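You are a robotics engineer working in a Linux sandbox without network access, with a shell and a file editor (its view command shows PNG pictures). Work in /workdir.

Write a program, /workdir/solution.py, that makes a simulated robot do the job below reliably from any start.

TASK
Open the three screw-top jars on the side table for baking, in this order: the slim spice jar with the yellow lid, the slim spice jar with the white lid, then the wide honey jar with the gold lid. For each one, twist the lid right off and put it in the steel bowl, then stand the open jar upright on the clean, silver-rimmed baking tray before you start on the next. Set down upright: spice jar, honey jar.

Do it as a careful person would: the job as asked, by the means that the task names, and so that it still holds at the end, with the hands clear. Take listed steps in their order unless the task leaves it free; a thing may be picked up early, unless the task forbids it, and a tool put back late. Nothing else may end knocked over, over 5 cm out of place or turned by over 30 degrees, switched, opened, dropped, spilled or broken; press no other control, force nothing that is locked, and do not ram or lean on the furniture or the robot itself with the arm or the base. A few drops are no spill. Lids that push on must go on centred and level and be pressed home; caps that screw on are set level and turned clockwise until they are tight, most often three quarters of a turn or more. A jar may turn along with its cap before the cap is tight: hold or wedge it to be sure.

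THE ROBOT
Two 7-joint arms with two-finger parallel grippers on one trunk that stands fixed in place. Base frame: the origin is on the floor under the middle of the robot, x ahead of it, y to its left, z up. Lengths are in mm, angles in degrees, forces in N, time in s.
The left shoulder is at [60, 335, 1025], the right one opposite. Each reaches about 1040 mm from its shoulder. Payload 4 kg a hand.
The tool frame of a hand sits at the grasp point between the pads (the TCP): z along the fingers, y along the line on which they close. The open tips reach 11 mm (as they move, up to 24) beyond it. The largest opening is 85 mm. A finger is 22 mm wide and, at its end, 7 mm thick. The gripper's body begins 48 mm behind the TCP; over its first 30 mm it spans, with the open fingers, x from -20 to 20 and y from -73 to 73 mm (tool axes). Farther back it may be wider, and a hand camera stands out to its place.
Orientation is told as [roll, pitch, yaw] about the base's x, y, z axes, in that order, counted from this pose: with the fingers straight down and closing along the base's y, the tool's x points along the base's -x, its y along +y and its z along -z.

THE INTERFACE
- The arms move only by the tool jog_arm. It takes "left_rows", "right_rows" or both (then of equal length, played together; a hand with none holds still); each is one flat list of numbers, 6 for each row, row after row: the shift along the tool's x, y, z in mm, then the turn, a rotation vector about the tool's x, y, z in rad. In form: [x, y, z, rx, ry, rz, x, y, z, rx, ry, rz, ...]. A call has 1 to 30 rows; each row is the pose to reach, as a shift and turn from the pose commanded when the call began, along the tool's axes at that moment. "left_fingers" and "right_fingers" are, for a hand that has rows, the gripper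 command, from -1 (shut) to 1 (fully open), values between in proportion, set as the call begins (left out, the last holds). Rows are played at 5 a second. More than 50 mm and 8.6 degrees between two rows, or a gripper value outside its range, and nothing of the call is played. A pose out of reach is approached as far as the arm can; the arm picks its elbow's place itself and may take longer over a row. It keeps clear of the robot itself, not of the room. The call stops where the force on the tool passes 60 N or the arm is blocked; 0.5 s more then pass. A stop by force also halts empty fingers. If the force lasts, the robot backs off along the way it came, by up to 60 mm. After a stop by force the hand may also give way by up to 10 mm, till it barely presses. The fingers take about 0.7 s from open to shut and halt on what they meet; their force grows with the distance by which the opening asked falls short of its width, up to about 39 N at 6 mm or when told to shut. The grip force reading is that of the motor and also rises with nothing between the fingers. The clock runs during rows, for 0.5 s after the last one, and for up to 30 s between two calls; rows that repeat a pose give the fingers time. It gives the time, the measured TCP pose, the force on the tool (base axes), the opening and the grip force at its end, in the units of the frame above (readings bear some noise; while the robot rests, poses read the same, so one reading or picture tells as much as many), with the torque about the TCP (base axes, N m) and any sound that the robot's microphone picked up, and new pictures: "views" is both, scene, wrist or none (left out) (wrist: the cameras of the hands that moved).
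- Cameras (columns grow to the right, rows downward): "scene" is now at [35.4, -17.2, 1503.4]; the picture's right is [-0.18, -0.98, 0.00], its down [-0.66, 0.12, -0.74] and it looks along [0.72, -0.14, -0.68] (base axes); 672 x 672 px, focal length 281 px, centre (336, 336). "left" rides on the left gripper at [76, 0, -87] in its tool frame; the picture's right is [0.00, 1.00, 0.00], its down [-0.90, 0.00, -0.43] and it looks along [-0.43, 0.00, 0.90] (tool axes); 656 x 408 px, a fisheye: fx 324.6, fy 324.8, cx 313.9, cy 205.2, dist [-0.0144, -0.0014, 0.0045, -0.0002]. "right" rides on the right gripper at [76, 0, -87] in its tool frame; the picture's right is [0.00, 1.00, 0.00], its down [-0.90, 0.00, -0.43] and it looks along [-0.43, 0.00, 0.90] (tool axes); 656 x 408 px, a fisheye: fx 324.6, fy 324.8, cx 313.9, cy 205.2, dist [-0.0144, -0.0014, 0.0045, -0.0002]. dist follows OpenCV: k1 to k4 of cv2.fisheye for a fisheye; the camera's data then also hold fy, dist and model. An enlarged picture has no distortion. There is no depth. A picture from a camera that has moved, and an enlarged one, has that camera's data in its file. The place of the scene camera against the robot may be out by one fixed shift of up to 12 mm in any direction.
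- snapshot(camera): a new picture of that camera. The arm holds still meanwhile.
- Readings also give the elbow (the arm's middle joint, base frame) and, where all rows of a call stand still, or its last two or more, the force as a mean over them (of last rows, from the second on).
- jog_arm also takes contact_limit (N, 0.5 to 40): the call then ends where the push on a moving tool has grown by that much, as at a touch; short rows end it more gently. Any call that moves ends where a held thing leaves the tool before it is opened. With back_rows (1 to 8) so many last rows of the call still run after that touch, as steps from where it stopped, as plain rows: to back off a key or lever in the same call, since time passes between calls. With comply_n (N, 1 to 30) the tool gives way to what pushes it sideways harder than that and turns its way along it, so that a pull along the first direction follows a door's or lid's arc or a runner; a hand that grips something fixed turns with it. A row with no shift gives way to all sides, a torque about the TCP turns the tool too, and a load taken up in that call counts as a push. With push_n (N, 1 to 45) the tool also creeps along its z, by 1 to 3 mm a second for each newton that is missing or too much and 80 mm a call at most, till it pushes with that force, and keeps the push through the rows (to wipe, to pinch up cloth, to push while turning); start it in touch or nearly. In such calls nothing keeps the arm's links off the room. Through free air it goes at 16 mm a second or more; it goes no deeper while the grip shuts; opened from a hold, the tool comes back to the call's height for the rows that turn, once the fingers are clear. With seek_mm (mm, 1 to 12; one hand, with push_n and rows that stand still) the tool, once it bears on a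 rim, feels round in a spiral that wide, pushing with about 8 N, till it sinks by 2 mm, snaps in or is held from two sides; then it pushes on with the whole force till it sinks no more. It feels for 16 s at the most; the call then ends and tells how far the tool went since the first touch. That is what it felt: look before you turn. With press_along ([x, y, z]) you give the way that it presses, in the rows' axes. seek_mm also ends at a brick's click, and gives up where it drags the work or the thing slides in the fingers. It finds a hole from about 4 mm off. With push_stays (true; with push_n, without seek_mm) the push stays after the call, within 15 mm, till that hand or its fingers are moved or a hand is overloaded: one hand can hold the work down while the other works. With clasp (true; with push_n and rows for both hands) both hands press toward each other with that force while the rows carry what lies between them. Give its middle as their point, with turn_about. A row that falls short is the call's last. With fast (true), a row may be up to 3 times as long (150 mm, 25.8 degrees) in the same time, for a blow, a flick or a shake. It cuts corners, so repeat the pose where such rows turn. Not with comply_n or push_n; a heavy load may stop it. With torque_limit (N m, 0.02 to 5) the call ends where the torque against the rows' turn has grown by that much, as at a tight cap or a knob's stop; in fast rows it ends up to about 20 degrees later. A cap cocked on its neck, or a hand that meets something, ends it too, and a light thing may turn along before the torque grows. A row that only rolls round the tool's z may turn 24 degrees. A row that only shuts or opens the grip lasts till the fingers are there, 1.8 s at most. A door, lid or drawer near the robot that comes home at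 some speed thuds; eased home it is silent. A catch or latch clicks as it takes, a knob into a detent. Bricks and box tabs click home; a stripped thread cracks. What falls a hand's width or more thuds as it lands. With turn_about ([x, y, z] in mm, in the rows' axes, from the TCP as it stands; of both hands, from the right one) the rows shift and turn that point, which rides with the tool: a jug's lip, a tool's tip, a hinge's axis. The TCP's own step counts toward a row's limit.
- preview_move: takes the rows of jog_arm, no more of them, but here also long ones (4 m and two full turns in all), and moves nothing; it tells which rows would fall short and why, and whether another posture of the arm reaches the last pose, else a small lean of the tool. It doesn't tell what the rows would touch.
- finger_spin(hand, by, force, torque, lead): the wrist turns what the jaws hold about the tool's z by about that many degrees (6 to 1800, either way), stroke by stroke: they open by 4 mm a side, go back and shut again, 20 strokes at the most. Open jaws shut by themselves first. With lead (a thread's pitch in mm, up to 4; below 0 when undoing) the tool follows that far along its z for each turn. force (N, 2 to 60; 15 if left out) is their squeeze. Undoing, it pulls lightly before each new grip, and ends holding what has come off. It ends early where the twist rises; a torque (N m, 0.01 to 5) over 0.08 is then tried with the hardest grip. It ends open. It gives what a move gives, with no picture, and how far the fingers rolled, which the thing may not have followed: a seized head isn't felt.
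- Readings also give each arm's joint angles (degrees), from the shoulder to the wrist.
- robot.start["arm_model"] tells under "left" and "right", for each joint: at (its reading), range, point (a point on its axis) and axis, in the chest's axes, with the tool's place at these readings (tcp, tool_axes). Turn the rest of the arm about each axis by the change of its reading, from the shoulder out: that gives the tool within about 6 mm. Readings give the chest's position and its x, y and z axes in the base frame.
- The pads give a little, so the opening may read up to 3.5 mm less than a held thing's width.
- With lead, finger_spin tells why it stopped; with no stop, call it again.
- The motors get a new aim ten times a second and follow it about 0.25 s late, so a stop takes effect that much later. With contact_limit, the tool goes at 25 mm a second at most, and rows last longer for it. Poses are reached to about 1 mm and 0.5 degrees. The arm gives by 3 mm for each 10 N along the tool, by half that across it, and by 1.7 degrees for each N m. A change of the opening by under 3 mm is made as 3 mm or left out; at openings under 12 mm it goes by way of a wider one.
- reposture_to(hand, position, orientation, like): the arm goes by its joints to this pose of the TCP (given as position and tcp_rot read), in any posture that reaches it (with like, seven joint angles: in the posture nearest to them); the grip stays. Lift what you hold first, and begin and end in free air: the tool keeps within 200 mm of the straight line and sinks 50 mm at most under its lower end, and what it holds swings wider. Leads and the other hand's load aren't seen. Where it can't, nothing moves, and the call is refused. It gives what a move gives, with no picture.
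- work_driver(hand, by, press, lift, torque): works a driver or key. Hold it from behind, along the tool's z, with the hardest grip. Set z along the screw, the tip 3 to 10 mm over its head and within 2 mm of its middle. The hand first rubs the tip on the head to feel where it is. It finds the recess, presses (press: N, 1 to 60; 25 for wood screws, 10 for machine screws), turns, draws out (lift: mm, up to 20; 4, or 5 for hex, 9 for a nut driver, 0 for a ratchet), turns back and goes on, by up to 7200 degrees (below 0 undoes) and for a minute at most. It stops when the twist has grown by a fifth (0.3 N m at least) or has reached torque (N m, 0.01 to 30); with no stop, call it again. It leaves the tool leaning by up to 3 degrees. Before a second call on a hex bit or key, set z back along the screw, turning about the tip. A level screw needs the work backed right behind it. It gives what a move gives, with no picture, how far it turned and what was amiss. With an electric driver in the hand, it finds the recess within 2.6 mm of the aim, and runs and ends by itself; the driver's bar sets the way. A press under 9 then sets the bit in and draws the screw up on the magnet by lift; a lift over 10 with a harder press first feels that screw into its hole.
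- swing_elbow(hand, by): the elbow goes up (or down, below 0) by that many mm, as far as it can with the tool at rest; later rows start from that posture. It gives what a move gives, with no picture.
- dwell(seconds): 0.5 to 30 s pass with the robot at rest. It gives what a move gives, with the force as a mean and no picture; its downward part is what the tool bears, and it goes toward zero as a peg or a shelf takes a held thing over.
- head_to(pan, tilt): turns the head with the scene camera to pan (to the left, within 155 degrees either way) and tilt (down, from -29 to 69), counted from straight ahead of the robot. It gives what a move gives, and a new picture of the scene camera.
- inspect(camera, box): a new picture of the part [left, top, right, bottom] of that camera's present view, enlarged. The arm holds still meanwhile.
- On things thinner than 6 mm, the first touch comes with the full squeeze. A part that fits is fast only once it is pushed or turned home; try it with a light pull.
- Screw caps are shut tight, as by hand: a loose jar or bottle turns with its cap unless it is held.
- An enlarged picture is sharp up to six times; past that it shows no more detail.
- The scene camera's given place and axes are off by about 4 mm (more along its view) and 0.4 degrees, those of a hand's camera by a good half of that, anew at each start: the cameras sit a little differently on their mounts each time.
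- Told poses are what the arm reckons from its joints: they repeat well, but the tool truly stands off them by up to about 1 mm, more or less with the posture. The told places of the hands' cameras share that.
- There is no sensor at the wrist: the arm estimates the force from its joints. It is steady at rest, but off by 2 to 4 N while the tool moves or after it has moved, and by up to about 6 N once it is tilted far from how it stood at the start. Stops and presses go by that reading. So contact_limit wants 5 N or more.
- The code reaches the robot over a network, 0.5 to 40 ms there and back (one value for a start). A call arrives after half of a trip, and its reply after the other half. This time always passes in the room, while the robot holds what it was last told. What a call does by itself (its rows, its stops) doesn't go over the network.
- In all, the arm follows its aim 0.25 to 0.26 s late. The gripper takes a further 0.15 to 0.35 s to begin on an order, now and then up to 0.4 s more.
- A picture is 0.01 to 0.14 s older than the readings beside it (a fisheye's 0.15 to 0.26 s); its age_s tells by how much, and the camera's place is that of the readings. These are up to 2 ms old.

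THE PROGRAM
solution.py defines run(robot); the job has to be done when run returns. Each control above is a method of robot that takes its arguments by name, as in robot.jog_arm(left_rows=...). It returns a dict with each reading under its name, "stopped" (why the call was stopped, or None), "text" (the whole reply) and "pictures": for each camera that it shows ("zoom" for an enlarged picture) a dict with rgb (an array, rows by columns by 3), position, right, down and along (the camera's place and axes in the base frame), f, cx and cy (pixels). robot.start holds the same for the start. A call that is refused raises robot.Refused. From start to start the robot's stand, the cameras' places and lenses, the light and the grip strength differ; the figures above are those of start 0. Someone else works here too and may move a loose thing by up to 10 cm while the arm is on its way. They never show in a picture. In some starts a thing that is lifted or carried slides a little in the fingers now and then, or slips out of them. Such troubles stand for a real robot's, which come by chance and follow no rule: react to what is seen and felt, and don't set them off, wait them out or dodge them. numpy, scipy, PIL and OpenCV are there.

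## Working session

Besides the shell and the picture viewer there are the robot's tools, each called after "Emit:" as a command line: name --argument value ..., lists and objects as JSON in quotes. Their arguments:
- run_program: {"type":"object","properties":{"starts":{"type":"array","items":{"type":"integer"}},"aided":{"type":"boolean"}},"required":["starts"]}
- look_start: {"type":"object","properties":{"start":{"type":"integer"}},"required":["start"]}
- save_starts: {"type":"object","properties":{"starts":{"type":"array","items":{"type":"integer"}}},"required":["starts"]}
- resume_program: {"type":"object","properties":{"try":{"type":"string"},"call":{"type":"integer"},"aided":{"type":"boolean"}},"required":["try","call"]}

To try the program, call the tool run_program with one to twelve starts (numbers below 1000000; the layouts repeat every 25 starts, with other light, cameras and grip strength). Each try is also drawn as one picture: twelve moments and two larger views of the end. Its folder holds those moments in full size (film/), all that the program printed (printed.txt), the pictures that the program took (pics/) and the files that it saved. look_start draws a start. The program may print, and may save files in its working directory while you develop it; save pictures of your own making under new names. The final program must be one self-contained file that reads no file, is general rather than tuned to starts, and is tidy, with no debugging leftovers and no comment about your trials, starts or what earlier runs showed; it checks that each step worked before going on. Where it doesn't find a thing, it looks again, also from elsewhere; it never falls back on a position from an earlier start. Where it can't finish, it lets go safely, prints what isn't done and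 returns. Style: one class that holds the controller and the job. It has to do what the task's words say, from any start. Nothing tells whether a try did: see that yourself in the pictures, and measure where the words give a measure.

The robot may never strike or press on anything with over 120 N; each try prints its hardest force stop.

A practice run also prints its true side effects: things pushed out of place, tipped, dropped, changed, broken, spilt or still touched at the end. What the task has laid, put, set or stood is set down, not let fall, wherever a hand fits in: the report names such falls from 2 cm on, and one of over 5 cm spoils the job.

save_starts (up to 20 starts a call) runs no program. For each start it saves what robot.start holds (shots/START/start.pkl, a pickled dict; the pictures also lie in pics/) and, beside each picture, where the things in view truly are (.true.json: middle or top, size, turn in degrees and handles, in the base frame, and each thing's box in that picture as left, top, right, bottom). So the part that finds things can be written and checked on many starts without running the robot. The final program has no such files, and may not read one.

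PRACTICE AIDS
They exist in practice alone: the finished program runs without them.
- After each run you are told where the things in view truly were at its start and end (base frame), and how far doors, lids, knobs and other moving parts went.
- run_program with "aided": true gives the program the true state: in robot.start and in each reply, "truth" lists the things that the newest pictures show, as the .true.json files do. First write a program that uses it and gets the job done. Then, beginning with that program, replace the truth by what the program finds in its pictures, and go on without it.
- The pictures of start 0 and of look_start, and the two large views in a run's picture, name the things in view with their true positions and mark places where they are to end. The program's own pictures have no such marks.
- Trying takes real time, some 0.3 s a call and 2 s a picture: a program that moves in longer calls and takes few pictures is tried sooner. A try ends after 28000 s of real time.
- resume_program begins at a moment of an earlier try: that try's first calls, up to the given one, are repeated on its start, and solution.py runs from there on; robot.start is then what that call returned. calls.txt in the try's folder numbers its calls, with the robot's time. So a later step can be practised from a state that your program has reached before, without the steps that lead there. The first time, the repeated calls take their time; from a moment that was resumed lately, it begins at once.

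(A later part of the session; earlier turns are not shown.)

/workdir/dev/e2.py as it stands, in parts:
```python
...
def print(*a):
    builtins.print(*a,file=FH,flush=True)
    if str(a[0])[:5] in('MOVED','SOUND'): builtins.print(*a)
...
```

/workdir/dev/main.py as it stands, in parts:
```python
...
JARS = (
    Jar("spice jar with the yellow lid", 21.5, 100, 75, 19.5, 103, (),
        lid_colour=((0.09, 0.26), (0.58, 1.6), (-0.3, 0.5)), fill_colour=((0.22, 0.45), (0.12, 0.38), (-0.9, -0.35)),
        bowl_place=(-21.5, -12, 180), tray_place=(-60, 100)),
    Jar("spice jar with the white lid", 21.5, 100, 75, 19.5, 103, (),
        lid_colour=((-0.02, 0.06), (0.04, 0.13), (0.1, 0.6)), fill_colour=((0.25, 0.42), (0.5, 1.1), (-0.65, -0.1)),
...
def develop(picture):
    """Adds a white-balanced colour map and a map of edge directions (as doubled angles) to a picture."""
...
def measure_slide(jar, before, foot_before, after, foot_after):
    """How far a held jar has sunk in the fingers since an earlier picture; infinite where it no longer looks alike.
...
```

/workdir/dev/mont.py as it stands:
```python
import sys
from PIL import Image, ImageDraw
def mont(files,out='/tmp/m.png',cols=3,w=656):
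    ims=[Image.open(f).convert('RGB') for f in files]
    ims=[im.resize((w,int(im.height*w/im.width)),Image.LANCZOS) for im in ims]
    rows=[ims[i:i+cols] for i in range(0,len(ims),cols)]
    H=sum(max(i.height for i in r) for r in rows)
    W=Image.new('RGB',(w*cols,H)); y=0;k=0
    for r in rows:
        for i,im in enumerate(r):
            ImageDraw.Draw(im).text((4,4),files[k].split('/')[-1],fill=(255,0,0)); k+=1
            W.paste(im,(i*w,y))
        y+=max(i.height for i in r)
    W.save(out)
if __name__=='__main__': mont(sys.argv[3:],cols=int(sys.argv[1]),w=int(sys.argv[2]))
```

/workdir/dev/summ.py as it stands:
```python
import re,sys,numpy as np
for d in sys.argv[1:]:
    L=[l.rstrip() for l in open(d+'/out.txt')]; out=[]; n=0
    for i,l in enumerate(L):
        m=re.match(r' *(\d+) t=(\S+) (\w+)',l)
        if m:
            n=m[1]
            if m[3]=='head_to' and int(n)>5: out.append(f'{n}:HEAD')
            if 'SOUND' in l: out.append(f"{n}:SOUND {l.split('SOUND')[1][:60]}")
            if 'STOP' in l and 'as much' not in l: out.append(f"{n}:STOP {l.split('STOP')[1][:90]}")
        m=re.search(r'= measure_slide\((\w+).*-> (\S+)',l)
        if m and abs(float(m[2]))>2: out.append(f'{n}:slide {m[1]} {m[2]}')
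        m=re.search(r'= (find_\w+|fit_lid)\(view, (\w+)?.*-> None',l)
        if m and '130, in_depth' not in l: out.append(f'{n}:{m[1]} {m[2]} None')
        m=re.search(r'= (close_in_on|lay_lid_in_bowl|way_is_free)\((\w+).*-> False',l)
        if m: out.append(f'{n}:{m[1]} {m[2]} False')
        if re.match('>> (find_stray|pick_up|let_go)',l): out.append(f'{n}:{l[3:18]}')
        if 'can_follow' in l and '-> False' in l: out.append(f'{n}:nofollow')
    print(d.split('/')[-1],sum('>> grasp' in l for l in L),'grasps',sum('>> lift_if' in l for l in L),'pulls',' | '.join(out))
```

Emit:
run_program --starts '[56,57,58,59,60,61,62,63,64,65,66,67]'

```text
start 56: the program ran to its end; ended at 324 s after 219 calls; force stops 0; side effects: none; picture: runs/023_start56/film.png
truly, at the start (base frame, mm): spice jar middle [670.0, 50.0, 740.0], turned 180.0 degrees; baking tray top [950.0, 0.0, 694.0], turned -90.0 degrees; spice jar middle [670.0, -80.0, 740.0], turned 180.0 degrees; honey jar middle [670.0, -210.0, 738.0], turned 180.0 degrees; lid middle [670.0, -210.0, 782.0], turned 180.0 degrees; lid middle [670.0, -80.0, 784.0], turned 180.0 degrees; lid middle [670.0, 50.0, 784.0], turned 180.0 degrees; steel bowl middle [670.0, 230.0, 720.0], turned 180.0 degrees
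truly, at the end (base frame, mm): spice jar middle [897.0, 89.0, 744.0], turned 180.0 degrees; baking tray top [950.0, 0.0, 694.0], turned -90.0 degrees; spice jar middle [897.0, -6.0, 744.0], turned 179.0 degrees; honey jar middle [899.0, -127.0, 742.0], turned -167.0 degrees; lid middle [668.0, 262.0, 719.0], turned -18.0 degrees; steel bowl middle [670.0, 229.0, 720.0], turned -180.0 degrees; lid middle [648.0, 219.0, 706.0], turned 60.0 degrees; lid middle [691.0, 219.0, 706.0], turned 53.0 degrees; floured tray middle [947.0, -564.0, 707.0], turned 180.0 degrees; cooling rack middle [870.0, 500.0, 699.0], turned -92.0 degrees
truly, parts that move: right low cupboard door turns from 0 (shut) to 108 (open) degrees: 0 at the start, 0 to 0 on the way, 0 at the end
All jars stand open on the tray, their lids lie in the bowl.

start 57: the program ran to its end; ended at 342 s after 225 calls; force stops 0; side effects: none; picture: runs/023_start57/film.png
truly, at the start (base frame, mm): spice jar middle [620.0, 100.0, 740.0], turned 180.0 degrees; baking tray top [900.0, 50.0, 694.0], turned -90.0 degrees; spice jar middle [620.0, -30.0, 740.0], turned 180.0 degrees; honey jar middle [620.0, -160.0, 738.0], turned 180.0 degrees; lid middle [620.0, -160.0, 782.0], turned 180.0 degrees; lid middle [620.0, -30.0, 784.0], turned 180.0 degrees; lid middle [620.0, 100.0, 784.0], turned 180.0 degrees; steel bowl middle [620.0, 280.0, 720.0], turned 180.0 degrees
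truly, at the end (base frame, mm): spice jar middle [835.0, 141.0, 744.0], turned 177.0 degrees; spice jar middle [839.0, 45.0, 744.0], turned 179.0 degrees; honey jar middle [839.0, -74.0, 742.0], turned -161.0 degrees; lid middle [615.0, 310.0, 711.0], turned -11.0 degrees; steel bowl middle [619.0, 278.0, 720.0], turned -179.0 degrees; lid middle [595.0, 265.0, 706.0], turned 55.0 degrees; lid middle [637.0, 264.0, 706.0], turned 49.0 degrees; floured tray middle [897.0, -514.0, 707.0], turned 180.0 degrees; cooling rack middle [820.0, 550.0, 699.0], turned -92.0 degrees
truly, parts that move: right low cupboard door turns from 0 (shut) to 108 (open) degrees: 0 at the start, 0 to 0 on the way, 0 at the end
All jars stand open on the tray, their lids lie in the bowl.

start 58: the program ran to its end; ended at 342 s after 231 calls; force stops 0; side effects: none; picture: runs/023_start58/film.png
truly, at the start (base frame, mm): spice jar middle [620.0, 50.0, 740.0], turned 180.0 degrees; baking tray top [900.0, 0.0, 694.0], turned -90.0 degrees; spice jar middle [620.0, -80.0, 740.0], turned 180.0 degrees; honey jar middle [620.0, -210.0, 738.0], turned 180.0 degrees; lid middle [620.0, 50.0, 784.0], turned 180.0 degrees; lid middle [620.0, -210.0, 782.0], turned 180.0 degrees; lid middle [620.0, -80.0, 784.0], turned 180.0 degrees; steel bowl middle [620.0, 230.0, 720.0], turned 180.0 degrees
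truly, at the end (base frame, mm): spice jar middle [834.0, 100.0, 744.0], turned 178.0 degrees; spice jar middle [837.0, 5.0, 744.0], turned -176.0 degrees; honey jar middle [836.0, -101.0, 742.0], turned -155.0 degrees; lid middle [622.0, 259.0, 709.0], turned -9.0 degrees; steel bowl middle [621.0, 231.0, 720.0], turned -180.0 degrees; lid middle [599.0, 215.0, 706.0], turned 55.0 degrees; lid middle [646.0, 215.0, 706.0], turned 57.0 degrees; floured tray middle [897.0, -564.0, 707.0], turned 180.0 degrees; cooling rack middle [820.0, 500.0, 699.0], turned -92.0 degrees
truly, parts that move: right low cupboard door turns from 0 (shut) to 108 (open) degrees: 0 at the start, 0 to 0 on the way, 0 at the end
All jars stand open on the tray, their lids lie in the bowl.

start 59: the program ran to its end; ended at 326 s after 211 calls; force stops 0; side effects: none; picture: runs/023_start59/film.png
truly, at the start (base frame, mm): spice jar middle [670.0, 50.0, 740.0], turned 180.0 degrees; baking tray top [950.0, 0.0, 694.0], turned -90.0 degrees; spice jar middle [670.0, -80.0, 740.0], turned 180.0 degrees; honey jar middle [670.0, -210.0, 738.0], turned 180.0 degrees; lid middle [670.0, 50.0, 784.0], turned 180.0 degrees; lid middle [670.0, -210.0, 782.0], turned 180.0 degrees; steel bowl middle [670.0, 230.0, 720.0], turned 180.0 degrees; lid middle [670.0, -80.0, 784.0], turned 180.0 degrees
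truly, at the end (base frame, mm): spice jar middle [888.0, 92.0, 744.0], turned 180.0 degrees; baking tray top [950.0, 0.0, 694.0], turned -90.0 degrees; spice jar middle [889.0, -3.0, 744.0], turned 179.0 degrees; honey jar middle [891.0, -123.0, 742.0], turned -169.0 degrees; lid middle [669.0, 261.0, 719.0], turned -19.0 degrees; steel bowl middle [670.0, 230.0, 720.0], turned 180.0 degrees; lid middle [648.0, 218.0, 706.0], turned 57.0 degrees; lid middle [691.0, 218.0, 706.0], turned 57.0 degrees; floured tray middle [947.0, -564.0, 707.0], turned 180.0 degrees; cooling rack middle [870.0, 500.0, 699.0], turned -92.0 degrees
truly, parts that move: right low cupboard door turns from 0 (shut) to 108 (open) degrees: 0 at the start, 0 to 0 on the way, 0 at the end
All jars stand open on the tray, their lids lie in the bowl.

start 60: the program ran to its end; ended at 323 s after 203 calls; force stops 0; side effects: none; picture: runs/023_start60/film.png
truly, at the start (base frame, mm): spice jar middle [620.0, 100.0, 740.0], turned 180.0 degrees; baking tray top [900.0, 50.0, 694.0], turned -90.0 degrees; spice jar middle [620.0, -30.0, 740.0], turned 180.0 degrees; honey jar middle [620.0, -160.0, 738.0], turned 180.0 degrees; lid middle [620.0, -160.0, 782.0], turned 180.0 degrees; lid middle [620.0, -30.0, 784.0], turned 180.0 degrees; lid middle [620.0, 100.0, 784.0], turned 180.0 degrees; steel bowl middle [620.0, 280.0, 720.0], turned 180.0 degrees
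truly, at the end (base frame, mm): spice jar middle [836.0, 155.0, 744.0], turned 177.0 degrees; spice jar middle [838.0, 55.0, 744.0], turned 177.0 degrees; honey jar middle [839.0, -45.0, 742.0], turned -168.0 degrees; lid middle [619.0, 311.0, 709.0], turned -16.0 degrees; steel bowl middle [620.0, 282.0, 720.0], turned -180.0 degrees; lid middle [596.0, 267.0, 706.0], turned 56.0 degrees; lid middle [643.0, 267.0, 706.0], turned 57.0 degrees; floured tray middle [897.0, -514.0, 707.0], turned -180.0 degrees; cooling rack middle [820.0, 550.0, 699.0], turned -92.0 degrees
truly, parts that move: right low cupboard door turns from 0 (shut) to 108 (open) degrees: 0 at the start, 0 to 0 on the way, 0 at the end
All jars stand open on the tray, their lids lie in the bowl.

start 61: the program ran to its end; ended at 323 s after 211 calls; force stops 0; side effects: none; picture: runs/023_start61/film.png
truly, at the start (base frame, mm): spice jar middle [620.0, 50.0, 740.0], turned 180.0 degrees; baking tray top [900.0, 0.0, 694.0], turned -90.0 degrees; spice jar middle [620.0, -80.0, 740.0], turned 180.0 degrees; honey jar middle [620.0, -210.0, 738.0], turned 180.0 degrees; lid middle [620.0, 50.0, 784.0], turned 180.0 degrees; lid middle [620.0, -210.0, 782.0], turned 180.0 degrees; lid middle [620.0, -80.0, 784.0], turned 180.0 degrees; steel bowl middle [620.0, 230.0, 720.0], turned 180.0 degrees
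truly, at the end (base frame, mm): spice jar middle [844.0, 89.0, 744.0], turned 180.0 degrees; baking tray top [900.0, 0.0, 694.0], turned -90.0 degrees; spice jar middle [846.0, -21.0, 744.0], turned -175.0 degrees; honey jar middle [846.0, -127.0, 742.0], turned -156.0 degrees; lid middle [618.0, 262.0, 709.0], turned -10.0 degrees; steel bowl middle [620.0, 234.0, 720.0], turned -179.0 degrees; lid middle [594.0, 219.0, 706.0], turned 56.0 degrees; lid middle [643.0, 219.0, 706.0], turned 64.0 degrees; floured tray middle [897.0, -564.0, 707.0], turned 180.0 degrees; cooling rack middle [820.0, 500.0, 699.0], turned -92.0 degrees
truly, parts that move: right low cupboard door turns from 0 (shut) to 108 (open) degrees: 0 at the start, 0 to 0 on the way, 0 at the end
All jars stand open on the tray, their lids lie in the bowl.

start 62: the program ran to its end; ended at 350 s after 230 calls; force stops 0; side effects: none; picture: runs/023_start62/film.png
truly, at the start (base frame, mm): spice jar middle [670.0, 50.0, 740.0], turned 180.0 degrees; baking tray top [950.0, 0.0, 694.0], turned -90.0 degrees; spice jar middle [670.0, -80.0, 740.0], turned 180.0 degrees; honey jar middle [670.0, -210.0, 738.0], turned 180.0 degrees; lid middle [670.0, -210.0, 782.0], turned 180.0 degrees; lid middle [670.0, 50.0, 784.0], turned 180.0 degrees; lid middle [670.0, -80.0, 784.0], turned 180.0 degrees; steel bowl middle [670.0, 230.0, 720.0], turned 180.0 degrees
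truly, at the end (base frame, mm): spice jar middle [882.0, 100.0, 744.0], turned 178.0 degrees; spice jar middle [882.0, 6.0, 744.0], turned 180.0 degrees; honey jar middle [884.0, -114.0, 742.0], turned -161.0 degrees; lid middle [670.0, 261.0, 710.0], turned -11.0 degrees; steel bowl middle [670.0, 230.0, 720.0], turned -180.0 degrees; lid middle [649.0, 217.0, 706.0], turned 57.0 degrees; lid middle [693.0, 217.0, 706.0], turned 58.0 degrees; floured tray middle [947.0, -564.0, 707.0], turned 180.0 degrees; cooling rack middle [870.0, 500.0, 699.0], turned -92.0 degrees
truly, parts that move: right low cupboard door turns from 0 (shut) to 108 (open) degrees: 0 at the start, 0 to 0 on the way, 0 at the end
All jars stand open on the tray, their lids lie in the bowl.

start 63: the program ran to its end; ended at 363 s after 232 calls; force stops 0; side effects: none; picture: runs/023_start63/film.png
truly, at the start (base frame, mm): spice jar middle [620.0, 100.0, 740.0], turned 180.0 degrees; baking tray top [900.0, 50.0, 694.0], turned -90.0 degrees; spice jar middle [620.0, -30.0, 740.0], turned 180.0 degrees; honey jar middle [620.0, -160.0, 738.0], turned 180.0 degrees; lid middle [620.0, -160.0, 782.0], turned 180.0 degrees; lid middle [620.0, 100.0, 784.0], turned 180.0 degrees; lid middle [620.0, -30.0, 784.0], turned 180.0 degrees; steel bowl middle [620.0, 280.0, 720.0], turned 180.0 degrees
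truly, at the end (base frame, mm): spice jar middle [835.0, 142.0, 744.0], turned 177.0 degrees; spice jar middle [835.0, 47.0, 744.0], turned 180.0 degrees; honey jar middle [835.0, -76.0, 742.0], turned -159.0 degrees; lid middle [624.0, 309.0, 718.0], turned -12.0 degrees; steel bowl middle [621.0, 277.0, 720.0], turned 178.0 degrees; lid middle [603.0, 266.0, 706.0], turned 56.0 degrees; lid middle [645.0, 265.0, 706.0], turned 53.0 degrees; floured tray middle [897.0, -514.0, 707.0], turned -180.0 degrees; cooling rack middle [820.0, 550.0, 699.0], turned -92.0 degrees
truly, parts that move: right low cupboard door turns from 0 (shut) to 108 (open) degrees: 0 at the start, 0 to 0 on the way, 0 at the end
All jars stand open on the tray, their lids lie in the bowl.

start 64: the program ran to its end; ended at 365 s after 248 calls; force stops 0; side effects: none; picture: runs/023_start64/film.png
truly, at the start (base frame, mm): spice jar middle [620.0, 50.0, 740.0], turned 180.0 degrees; baking tray top [900.0, 0.0, 694.0], turned -90.0 degrees; spice jar middle [620.0, -80.0, 740.0], turned 180.0 degrees; honey jar middle [620.0, -210.0, 738.0], turned 180.0 degrees; lid middle [620.0, -210.0, 782.0], turned 180.0 degrees; lid middle [620.0, -80.0, 784.0], turned 180.0 degrees; lid middle [620.0, 50.0, 784.0], turned 180.0 degrees; steel bowl middle [620.0, 230.0, 720.0], turned 180.0 degrees
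truly, at the end (base frame, mm): spice jar middle [835.0, 98.0, 744.0], turned 176.0 degrees; spice jar middle [834.0, 4.0, 744.0], turned -174.0 degrees; honey jar middle [836.0, -103.0, 742.0], turned -153.0 degrees; lid middle [624.0, 258.0, 710.0], turned -13.0 degrees; steel bowl middle [623.0, 228.0, 720.0], turned 179.0 degrees; lid middle [603.0, 213.0, 706.0], turned 55.0 degrees; lid middle [647.0, 214.0, 706.0], turned 61.0 degrees; floured tray middle [897.0, -564.0, 707.0], turned 180.0 degrees; cooling rack middle [820.0, 500.0, 699.0], turned -92.0 degrees
truly, parts that move: right low cupboard door turns from 0 (shut) to 108 (open) degrees: 0 at the start, 0 to 0 on the way, 0 at the end
All jars stand open on the tray, their lids lie in the bowl.

start 65: the program ran to its end; ended at 315 s after 201 calls; force stops 0; side effects: none; picture: runs/023_start65/film.png
truly, at the start (base frame, mm): spice jar middle [620.0, 100.0, 740.0], turned 180.0 degrees; baking tray top [900.0, 50.0, 694.0], turned -90.0 degrees; spice jar middle [620.0, -30.0, 740.0], turned 180.0 degrees; honey jar middle [620.0, -160.0, 738.0], turned 180.0 degrees; lid middle [620.0, -160.0, 782.0], turned 180.0 degrees; lid middle [620.0, 100.0, 784.0], turned 180.0 degrees; lid middle [620.0, -30.0, 784.0], turned 180.0 degrees; steel bowl middle [620.0, 280.0, 720.0], turned 180.0 degrees
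truly, at the end (base frame, mm): spice jar middle [837.0, 154.0, 744.0], turned 178.0 degrees; spice jar middle [840.0, 61.0, 744.0], turned 178.0 degrees; honey jar middle [842.0, -46.0, 742.0], turned -170.0 degrees; lid middle [618.0, 313.0, 710.0], turned -21.0 degrees; steel bowl middle [619.0, 282.0, 720.0], turned -179.0 degrees; lid middle [593.0, 269.0, 706.0], turned 55.0 degrees; lid middle [641.0, 268.0, 706.0], turned 56.0 degrees; floured tray middle [897.0, -514.0, 707.0], turned -180.0 degrees; cooling rack middle [820.0, 550.0, 699.0], turned -92.0 degrees
truly, parts that move: right low cupboard door turns from 0 (shut) to 108 (open) degrees: 0 at the start, 0 to 0 on the way, 0 at the end
All jars stand open on the tray, their lids lie in the bowl.

start 66: the program ran to its end; ended at 319 s after 211 calls; force stops 0; side effects: none; picture: runs/023_start66/film.png
truly, at the start (base frame, mm): spice jar middle [620.0, 50.0, 740.0], turned 180.0 degrees; baking tray top [900.0, 0.0, 694.0], turned -90.0 degrees; spice jar middle [620.0, -80.0, 740.0], turned 180.0 degrees; honey jar middle [620.0, -210.0, 738.0], turned 180.0 degrees; lid middle [620.0, 50.0, 784.0], turned 180.0 degrees; lid middle [620.0, -210.0, 782.0], turned 180.0 degrees; steel bowl middle [620.0, 230.0, 720.0], turned 180.0 degrees; lid middle [620.0, -80.0, 784.0], turned 180.0 degrees
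truly, at the end (base frame, mm): spice jar middle [836.0, 101.0, 744.0], turned 180.0 degrees; spice jar middle [837.0, 6.0, 744.0], turned 180.0 degrees; honey jar middle [836.0, -99.0, 742.0], turned -159.0 degrees; lid middle [618.0, 261.0, 719.0], turned -12.0 degrees; steel bowl middle [620.0, 230.0, 720.0], turned -180.0 degrees; lid middle [596.0, 219.0, 706.0], turned 58.0 degrees; lid middle [641.0, 220.0, 706.0], turned 57.0 degrees; floured tray middle [897.0, -564.0, 707.0], turned 180.0 degrees; cooling rack middle [820.0, 500.0, 699.0], turned -92.0 degrees
truly, parts that move: right low cupboard door turns from 0 (shut) to 108 (open) degrees: 0 at the start, 0 to 0 on the way, 0 at the end
All jars stand open on the tray, their lids lie in the bowl.

start 67: the program ran to its end; ended at 344 s after 226 calls; force stops 0; side effects: none; picture: runs/023_start67/film.png
truly, at the start (base frame, mm): spice jar middle [620.0, 100.0, 740.0], turned 180.0 degrees; baking tray top [900.0, 50.0, 694.0], turned -90.0 degrees; spice jar middle [620.0, -30.0, 740.0], turned 180.0 degrees; honey jar middle [620.0, -160.0, 738.0], turned 180.0 degrees; lid middle [620.0, -160.0, 782.0], turned 180.0 degrees; lid middle [620.0, 100.0, 784.0], turned 180.0 degrees; steel bowl middle [620.0, 280.0, 720.0], turned 180.0 degrees; lid middle [620.0, -30.0, 784.0], turned 180.0 degrees
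truly, at the end (base frame, mm): spice jar middle [834.0, 147.0, 744.0], turned 180.0 degrees; spice jar middle [835.0, 51.0, 744.0], turned 177.0 degrees; honey jar middle [834.0, -54.0, 742.0], turned -161.0 degrees; lid middle [619.0, 312.0, 718.0], turned -14.0 degrees; steel bowl middle [620.0, 280.0, 720.0], turned 180.0 degrees; lid middle [598.0, 269.0, 706.0], turned 57.0 degrees; lid middle [641.0, 268.0, 706.0], turned 55.0 degrees; floured tray middle [897.0, -514.0, 707.0], turned 180.0 degrees; cooling rack middle [820.0, 550.0, 699.0], turned -92.0 degrees
truly, parts that move: right low cupboard door turns from 0 (shut) to 108 (open) degrees: 0 at the start, 0 to 0 on the way, 0 at the end
All jars stand open on the tray, their lids lie in the bowl.
```

```bash
cd /workdir; ls runs/023_start56 runs/023_start56/film; ls runs/023_start56/pics | tail -5; head -20 runs/023_start64/calls.txt | cut -c1-200; python3 dev/mont.py 4 440 $(for d in runs/023_*; do ls $d/pics/*zoom*.png | tail -1; done)
```

```text
runs/023_start56:
calls.txt
film
film.png
pics
printed.txt
solution.py

runs/023_start56/film:
00_0s.png
01_16s.png
02_44s.png
03_63s.png
04_83s.png
05_107s.png
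06_128s.png
07_164s.png
08_193s.png
09_227s.png
10_285s.png
11_324s.png
244_zoom.png
253_zoom.json
253_zoom.png
254_zoom.json
254_zoom.png
1 8.1 s reposture_to
2 14.7 s reposture_to
3 15.8 s head_to
4 16.1 s inspect
5 24.6 s preview_move
6 27.3 s jog_arm
7 29.1 s jog_arm
8 29.1 s snapshot
9 32.2 s jog_arm
10 32.2 s snapshot
11 34.5 s jog_arm
12 36.1 s jog_arm
13 36.1 s snapshot
14 37.4 s jog_arm
15 38.7 s jog_arm
16 41.4 s jog_arm
17 41.4 s snapshot
18 44.9 s jog_arm
19 44.9 s snapshot
20 46.6 s jog_arm
```

View /tmp/m.png

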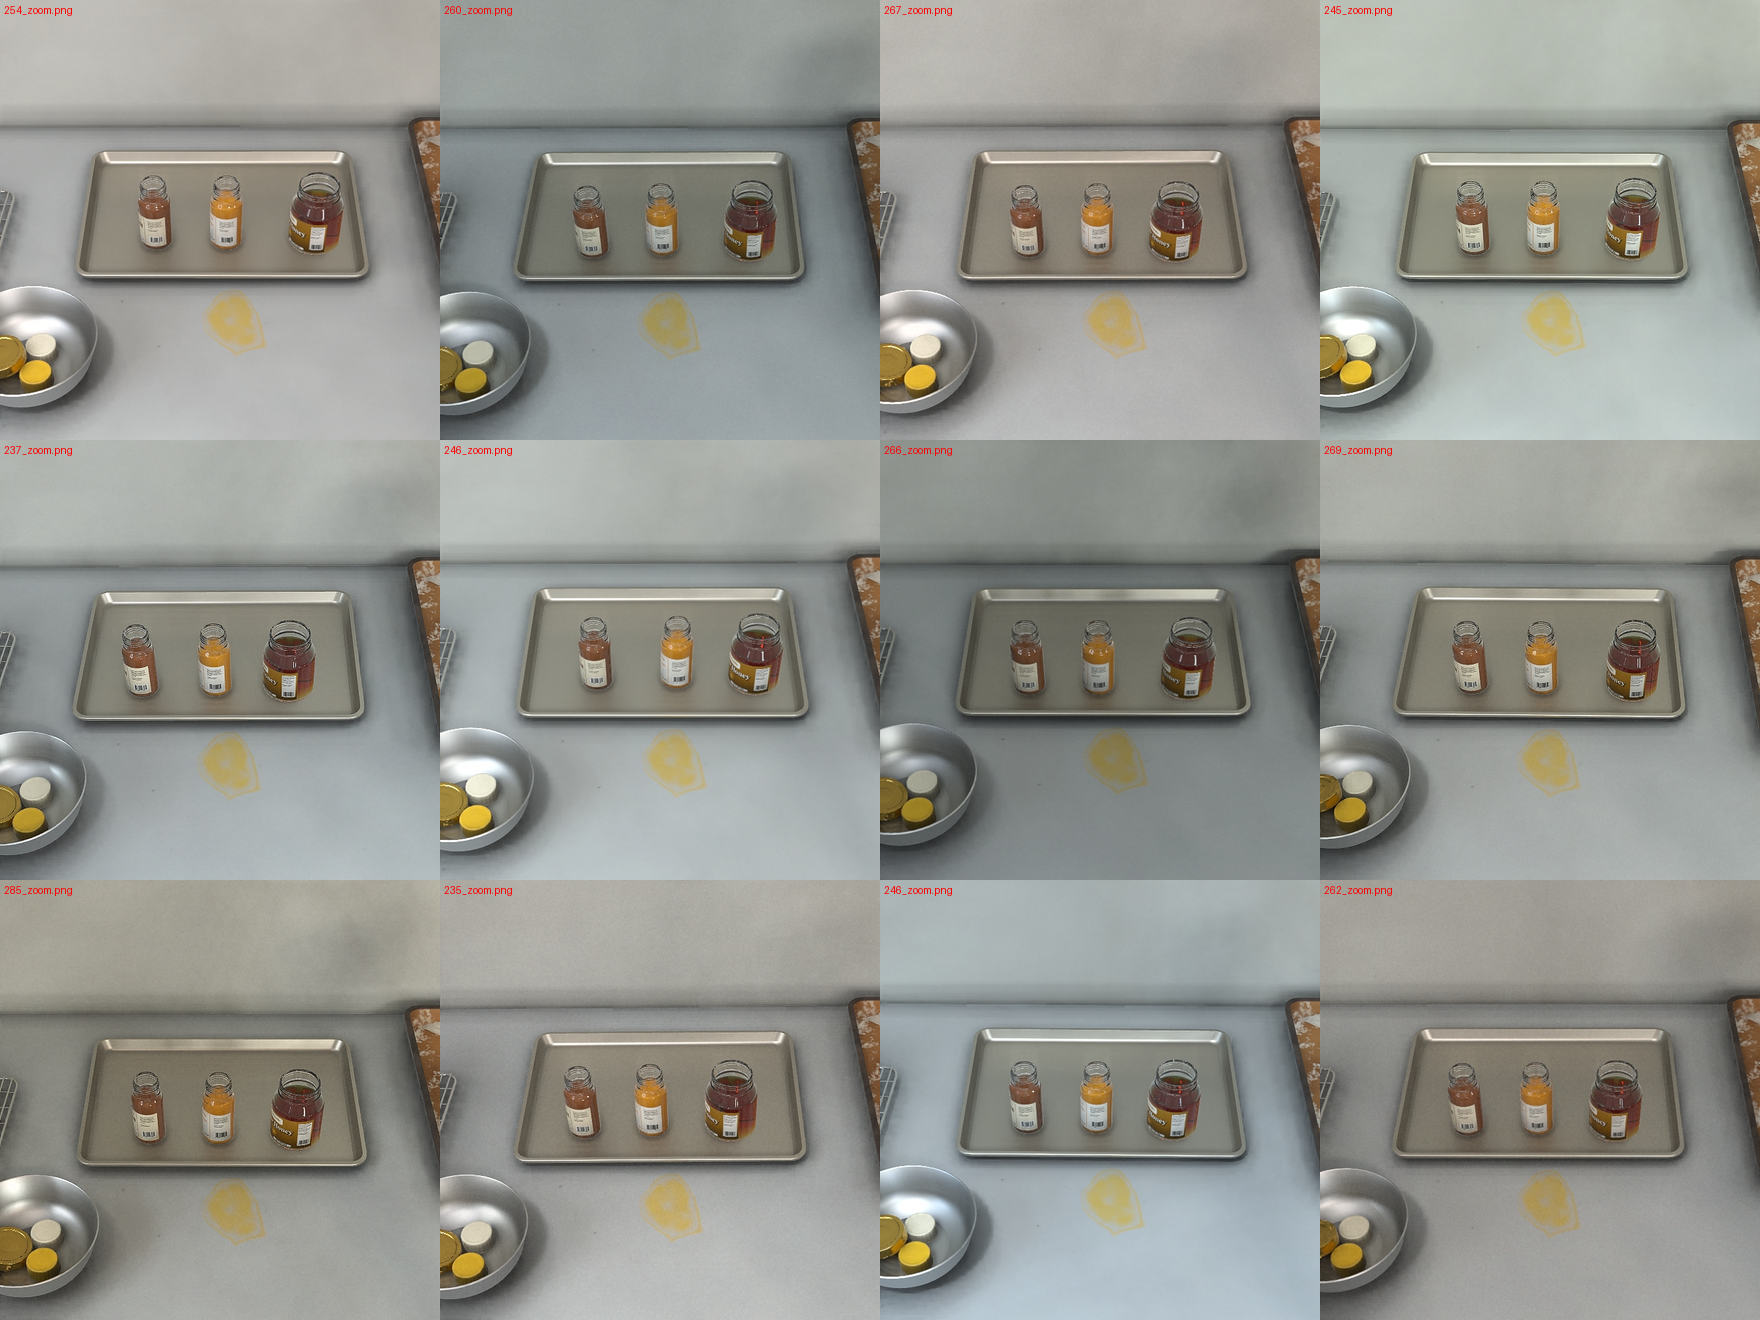

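View /workdir/runs/023_start64/film.png

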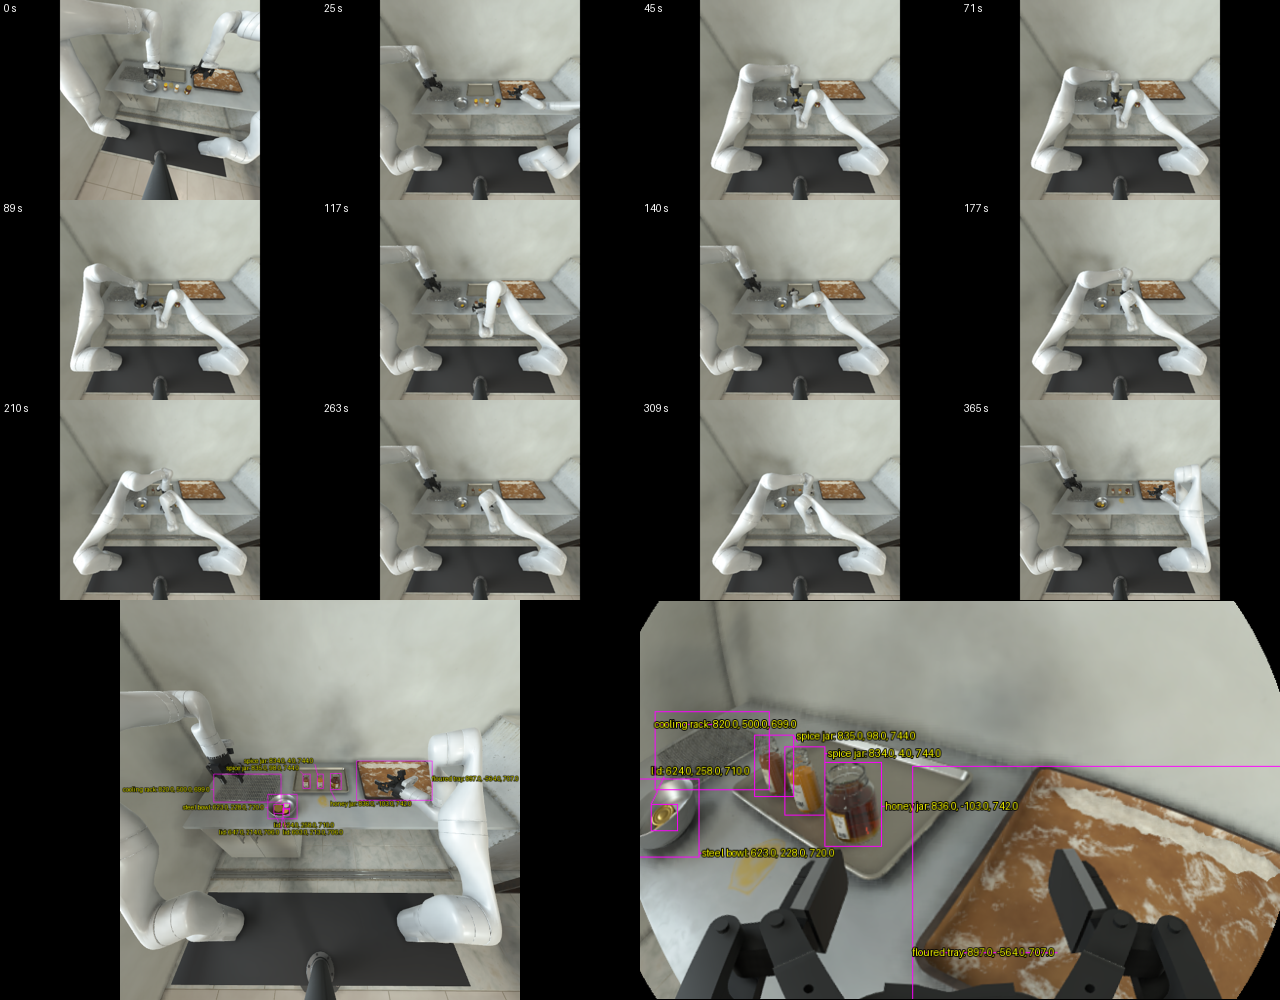

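```bash
cd /workdir; cat > dev/slides.py <<'EOF'
import sys, glob, json, re, numpy as np
from PIL import Image
sys.path.insert(0,'/workdir/dev')
import main as M
def load(p):
    j=json.load(open(p[:-4]+'.json')); j['rgb']=np.array(Image.open(p).convert('RGB')); return j
def tcp(v):
    R=np.column_stack([v['right'],v['down'],v['along']])
    Rt=np.column_stack([[0,1,0],[-0.9026,0,-0.4305],[-0.4305,0,0.9026]])
    A=R@Rt.T
    return np.array(v['position'])-A@np.array([76,0,-87.]),A
for d in sys.argv[1:]:
    calls=[l.split() for l in open(d+'/calls.txt')]
    pics=sorted(glob.glob(d+'/pics/*_right.png'))[1:]
    vs=[load(p) for p in pics]; ps=[tcp(v) for v in vs]
    out=[]; i=0
    # a carry: a picture at grip height followed by one straight above it
    n=0
    while i<len(vs)-1:
        a,b=ps[i][0],ps[i+1][0]
        if np.hypot(*(a-b)[:2])<6 and 12<b[2]-a[2]<38 and a[2]<760:
            before=M.develop(vs[i]); foot=a-(0,0,M.GRIP_HEIGHT); inh=ps[i][1].T@(foot-a)
            k=i+1; res=[]
            while k<len(vs) and abs(ps[k][0][2]-b[2])<5:
                after=M.develop(vs[k]); f2=ps[k][0]+ps[k][1]@inh
                res.append([M.measure_slide(j,before,foot,after,f2) for j in (M.JARS[0],M.JARS[2])]); k+=1
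            out.append(f"{pics[i].split('/')[-1][:3]}:up{b[2]-a[2]:.0f}:{res[-1][0]:.0f}/{res[-1][1]:.0f}"); i=k
        else: i+=1
    print(d[-7:], 'dwells',sum(c[-1]=='dwell' for c in calls), ' '.join(out))
EOF
python3 dev/slides.py runs/023_*; python3 dev/summ.py runs/019* | cut -c1-200; python3 dev/slides.py runs/019_*
```

```text
start56 dwells 5 064:up32:0/0 106:up17:-1/-1 154:up32:2/2 186:up17:0/0 235:up32:1/1
start57 dwells 5 064:up33:19/1 091:up32:8/0 162:up32:1/0 194:up17:1/1 242:up32:1/1
start58 dwells 6 065:up32:0/0 099:up18:1/1 148:up32:-1/-1 180:up18:26/20 202:up18:0/0 250:up31:0/0
start59 dwells 5 064:up32:0/0 097:up18:1/1 147:up32:0/0 178:up17:1/1 227:up32:0/0
start60 dwells 4 064:up32:2/0 138:up32:6/1 171:up18:-1/-1 218:up32:0/-1
start61 dwells 5 064:up32:0/0 098:up18:1/1 147:up32:-1/-1 179:up17:0/0 228:up31:0/0
start62 dwells 5 064:up31:5/1 106:up17:0/0 155:up32:0/0 186:up18:4/3 248:up32:0/0
start63 dwells 5 065:up32:23/1 092:up31:1/1 171:up32:1/0 203:up18:1/1 251:up32:1/1
start64 dwells 6 064:up34:inf/2 091:up31:0/0 124:up17:0/0 172:up32:0/0 203:up18:21/15 266:up32:1/6
start65 dwells 4 065:up32:0/0 138:up32:-1/-1 169:up18:0/0 217:up32:0/0
start66 dwells 5 064:up32:0/-1 098:up17:-1/-1 147:up32:0/0 179:up18:-1/-1 228:up32:0/0
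start67 dwells 5 065:up32:0/-1 138:up32:7/1 166:up32:0/0 196:up18:-1/-2 244:up32:1/1
019_start44 3 grasps 3 pulls 193:slide honey 6.0
019_start45 3 grasps 3 pulls 174:find_bowl None None
019_start46 3 grasps 3 pulls 
019_start47 4 grasps 3 pulls 51:slide yellow 15.0 | 196:find_bowl None None
019_start48 3 grasps 3 pulls 
019_start49 3 grasps 3 pulls 174:find_bowl None None
019_start50 5 grasps 3 pulls 121:slide white 7.0 | 168:slide honey 4.0
019_start51 3 grasps 3 pulls 54:slide yellow 4.0 | 56:slide yellow 3.0 | 167:find_bowl None None
019_start52 3 grasps 3 pulls 
019_start53 3 grasps 3 pulls 
019_start54 3 grasps 3 pulls 167:find_bowl None None
019_start55 3 grasps 3 pulls 
start44 dwells 5 065:up32:-1/-1 100:up18:0/0 149:up32:0/0 181:up18:2/1 230:up32:1/6
start45 dwells 5 064:up32:0/0 098:up18:0/0 147:up32:0/-1 179:up18:0/0 227:up32:0/0
start46 dwells 5 064:up32:0/0 098:up17:0/0 147:up31:1/0 178:up18:0/-1 227:up32:0/0
start47 dwells 6 064:up32:18/2 092:up31:0/-1 125:up18:1/1 173:up32:0/-1 204:up17:-1/-1 253:up32:0/0
start48 dwells 5 064:up32:0/0 098:up18:0/0 146:up32:0/-1 178:up18:-1/-2 227:up32:1/1
start49 dwells 5 064:up32:1/1 098:up17:1/1 147:up32:0/0 179:up18:0/-1 227:up32:0/0
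start50 dwells 6 064:up31:0/-1 098:up18:0/0 147:up32:7/2 175:up32:-1/-1 205:up18:5/4 266:up32:0/0
start51 dwells 4 064:up32:3/0 137:up32:0/0 169:up17:1/1 218:up32:-1/-1
start52 dwells 5 064:up32:0/0 099:up18:0/0 148:up32:0/0 180:up17:-1/-1 229:up32:0/0
start53 dwells 5 064:up32:0/0 098:up18:0/0 147:up32:0/0 179:up18:-1/-1 227:up32:1/1
start54 dwells 4 064:up32:0/0 137:up32:0/-1 169:up18:0/0 218:up32:0/0
start55 dwells 5 065:up32:0/0 099:up17:0/1 148:up32:0/0 179:up18:0/0 228:up32:0/0
```

```bash
cd /workdir; f(){ ls runs/023_start$1/pics/*_right.png | awk -v n=$2 '{split($0,a,"/"); k=substr(a[4],1,3)+0; if(k>=n) print}' | head -$3; }; python3 dev/mont.py 4 460 $(f 64 64 4) $(f 63 65 4) $(f 58 180 4) $(f 57 64 4) $(f 64 203 4); sed -n 52,90p runs/023_start64/calls.txt | tr '\n' ';'
```

```text
52 97.6 s snapshot;53 98.7 s dwell;54 99.8 s jog_arm;55 100.9 s jog_arm;56 102.2 s jog_arm;57 103.7 s jog_arm;58 104.9 s jog_arm;59 106.2 s jog_arm;60 109.5 s jog_arm;61 109.5 s inspect;62 112.3 s preview_move;63 115.0 s jog_arm;64 117.5 s jog_arm;65 117.5 s snapshot;66 120.8 s jog_arm;67 120.9 s snapshot;68 123.4 s jog_arm;69 124.9 s jog_arm;70 124.9 s snapshot;71 126.3 s jog_arm;72 128.1 s jog_arm;73 128.2 s snapshot;74 129.7 s jog_arm;75 129.8 s snapshot;76 129.9 s inspect;77 131.2 s preview_move;78 132.7 s jog_arm;79 132.7 s snapshot;80 134.5 s jog_arm;81 134.5 s snapshot;82 134.7 s inspect;83 136.1 s dwell;84 138.8 s jog_arm;85 140.0 s jog_arm;86 141.5 s jog_arm;87 142.8 s jog_arm;88 146.3 s jog_arm;89 146.3 s inspect;90 148.2 s preview_move;
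```

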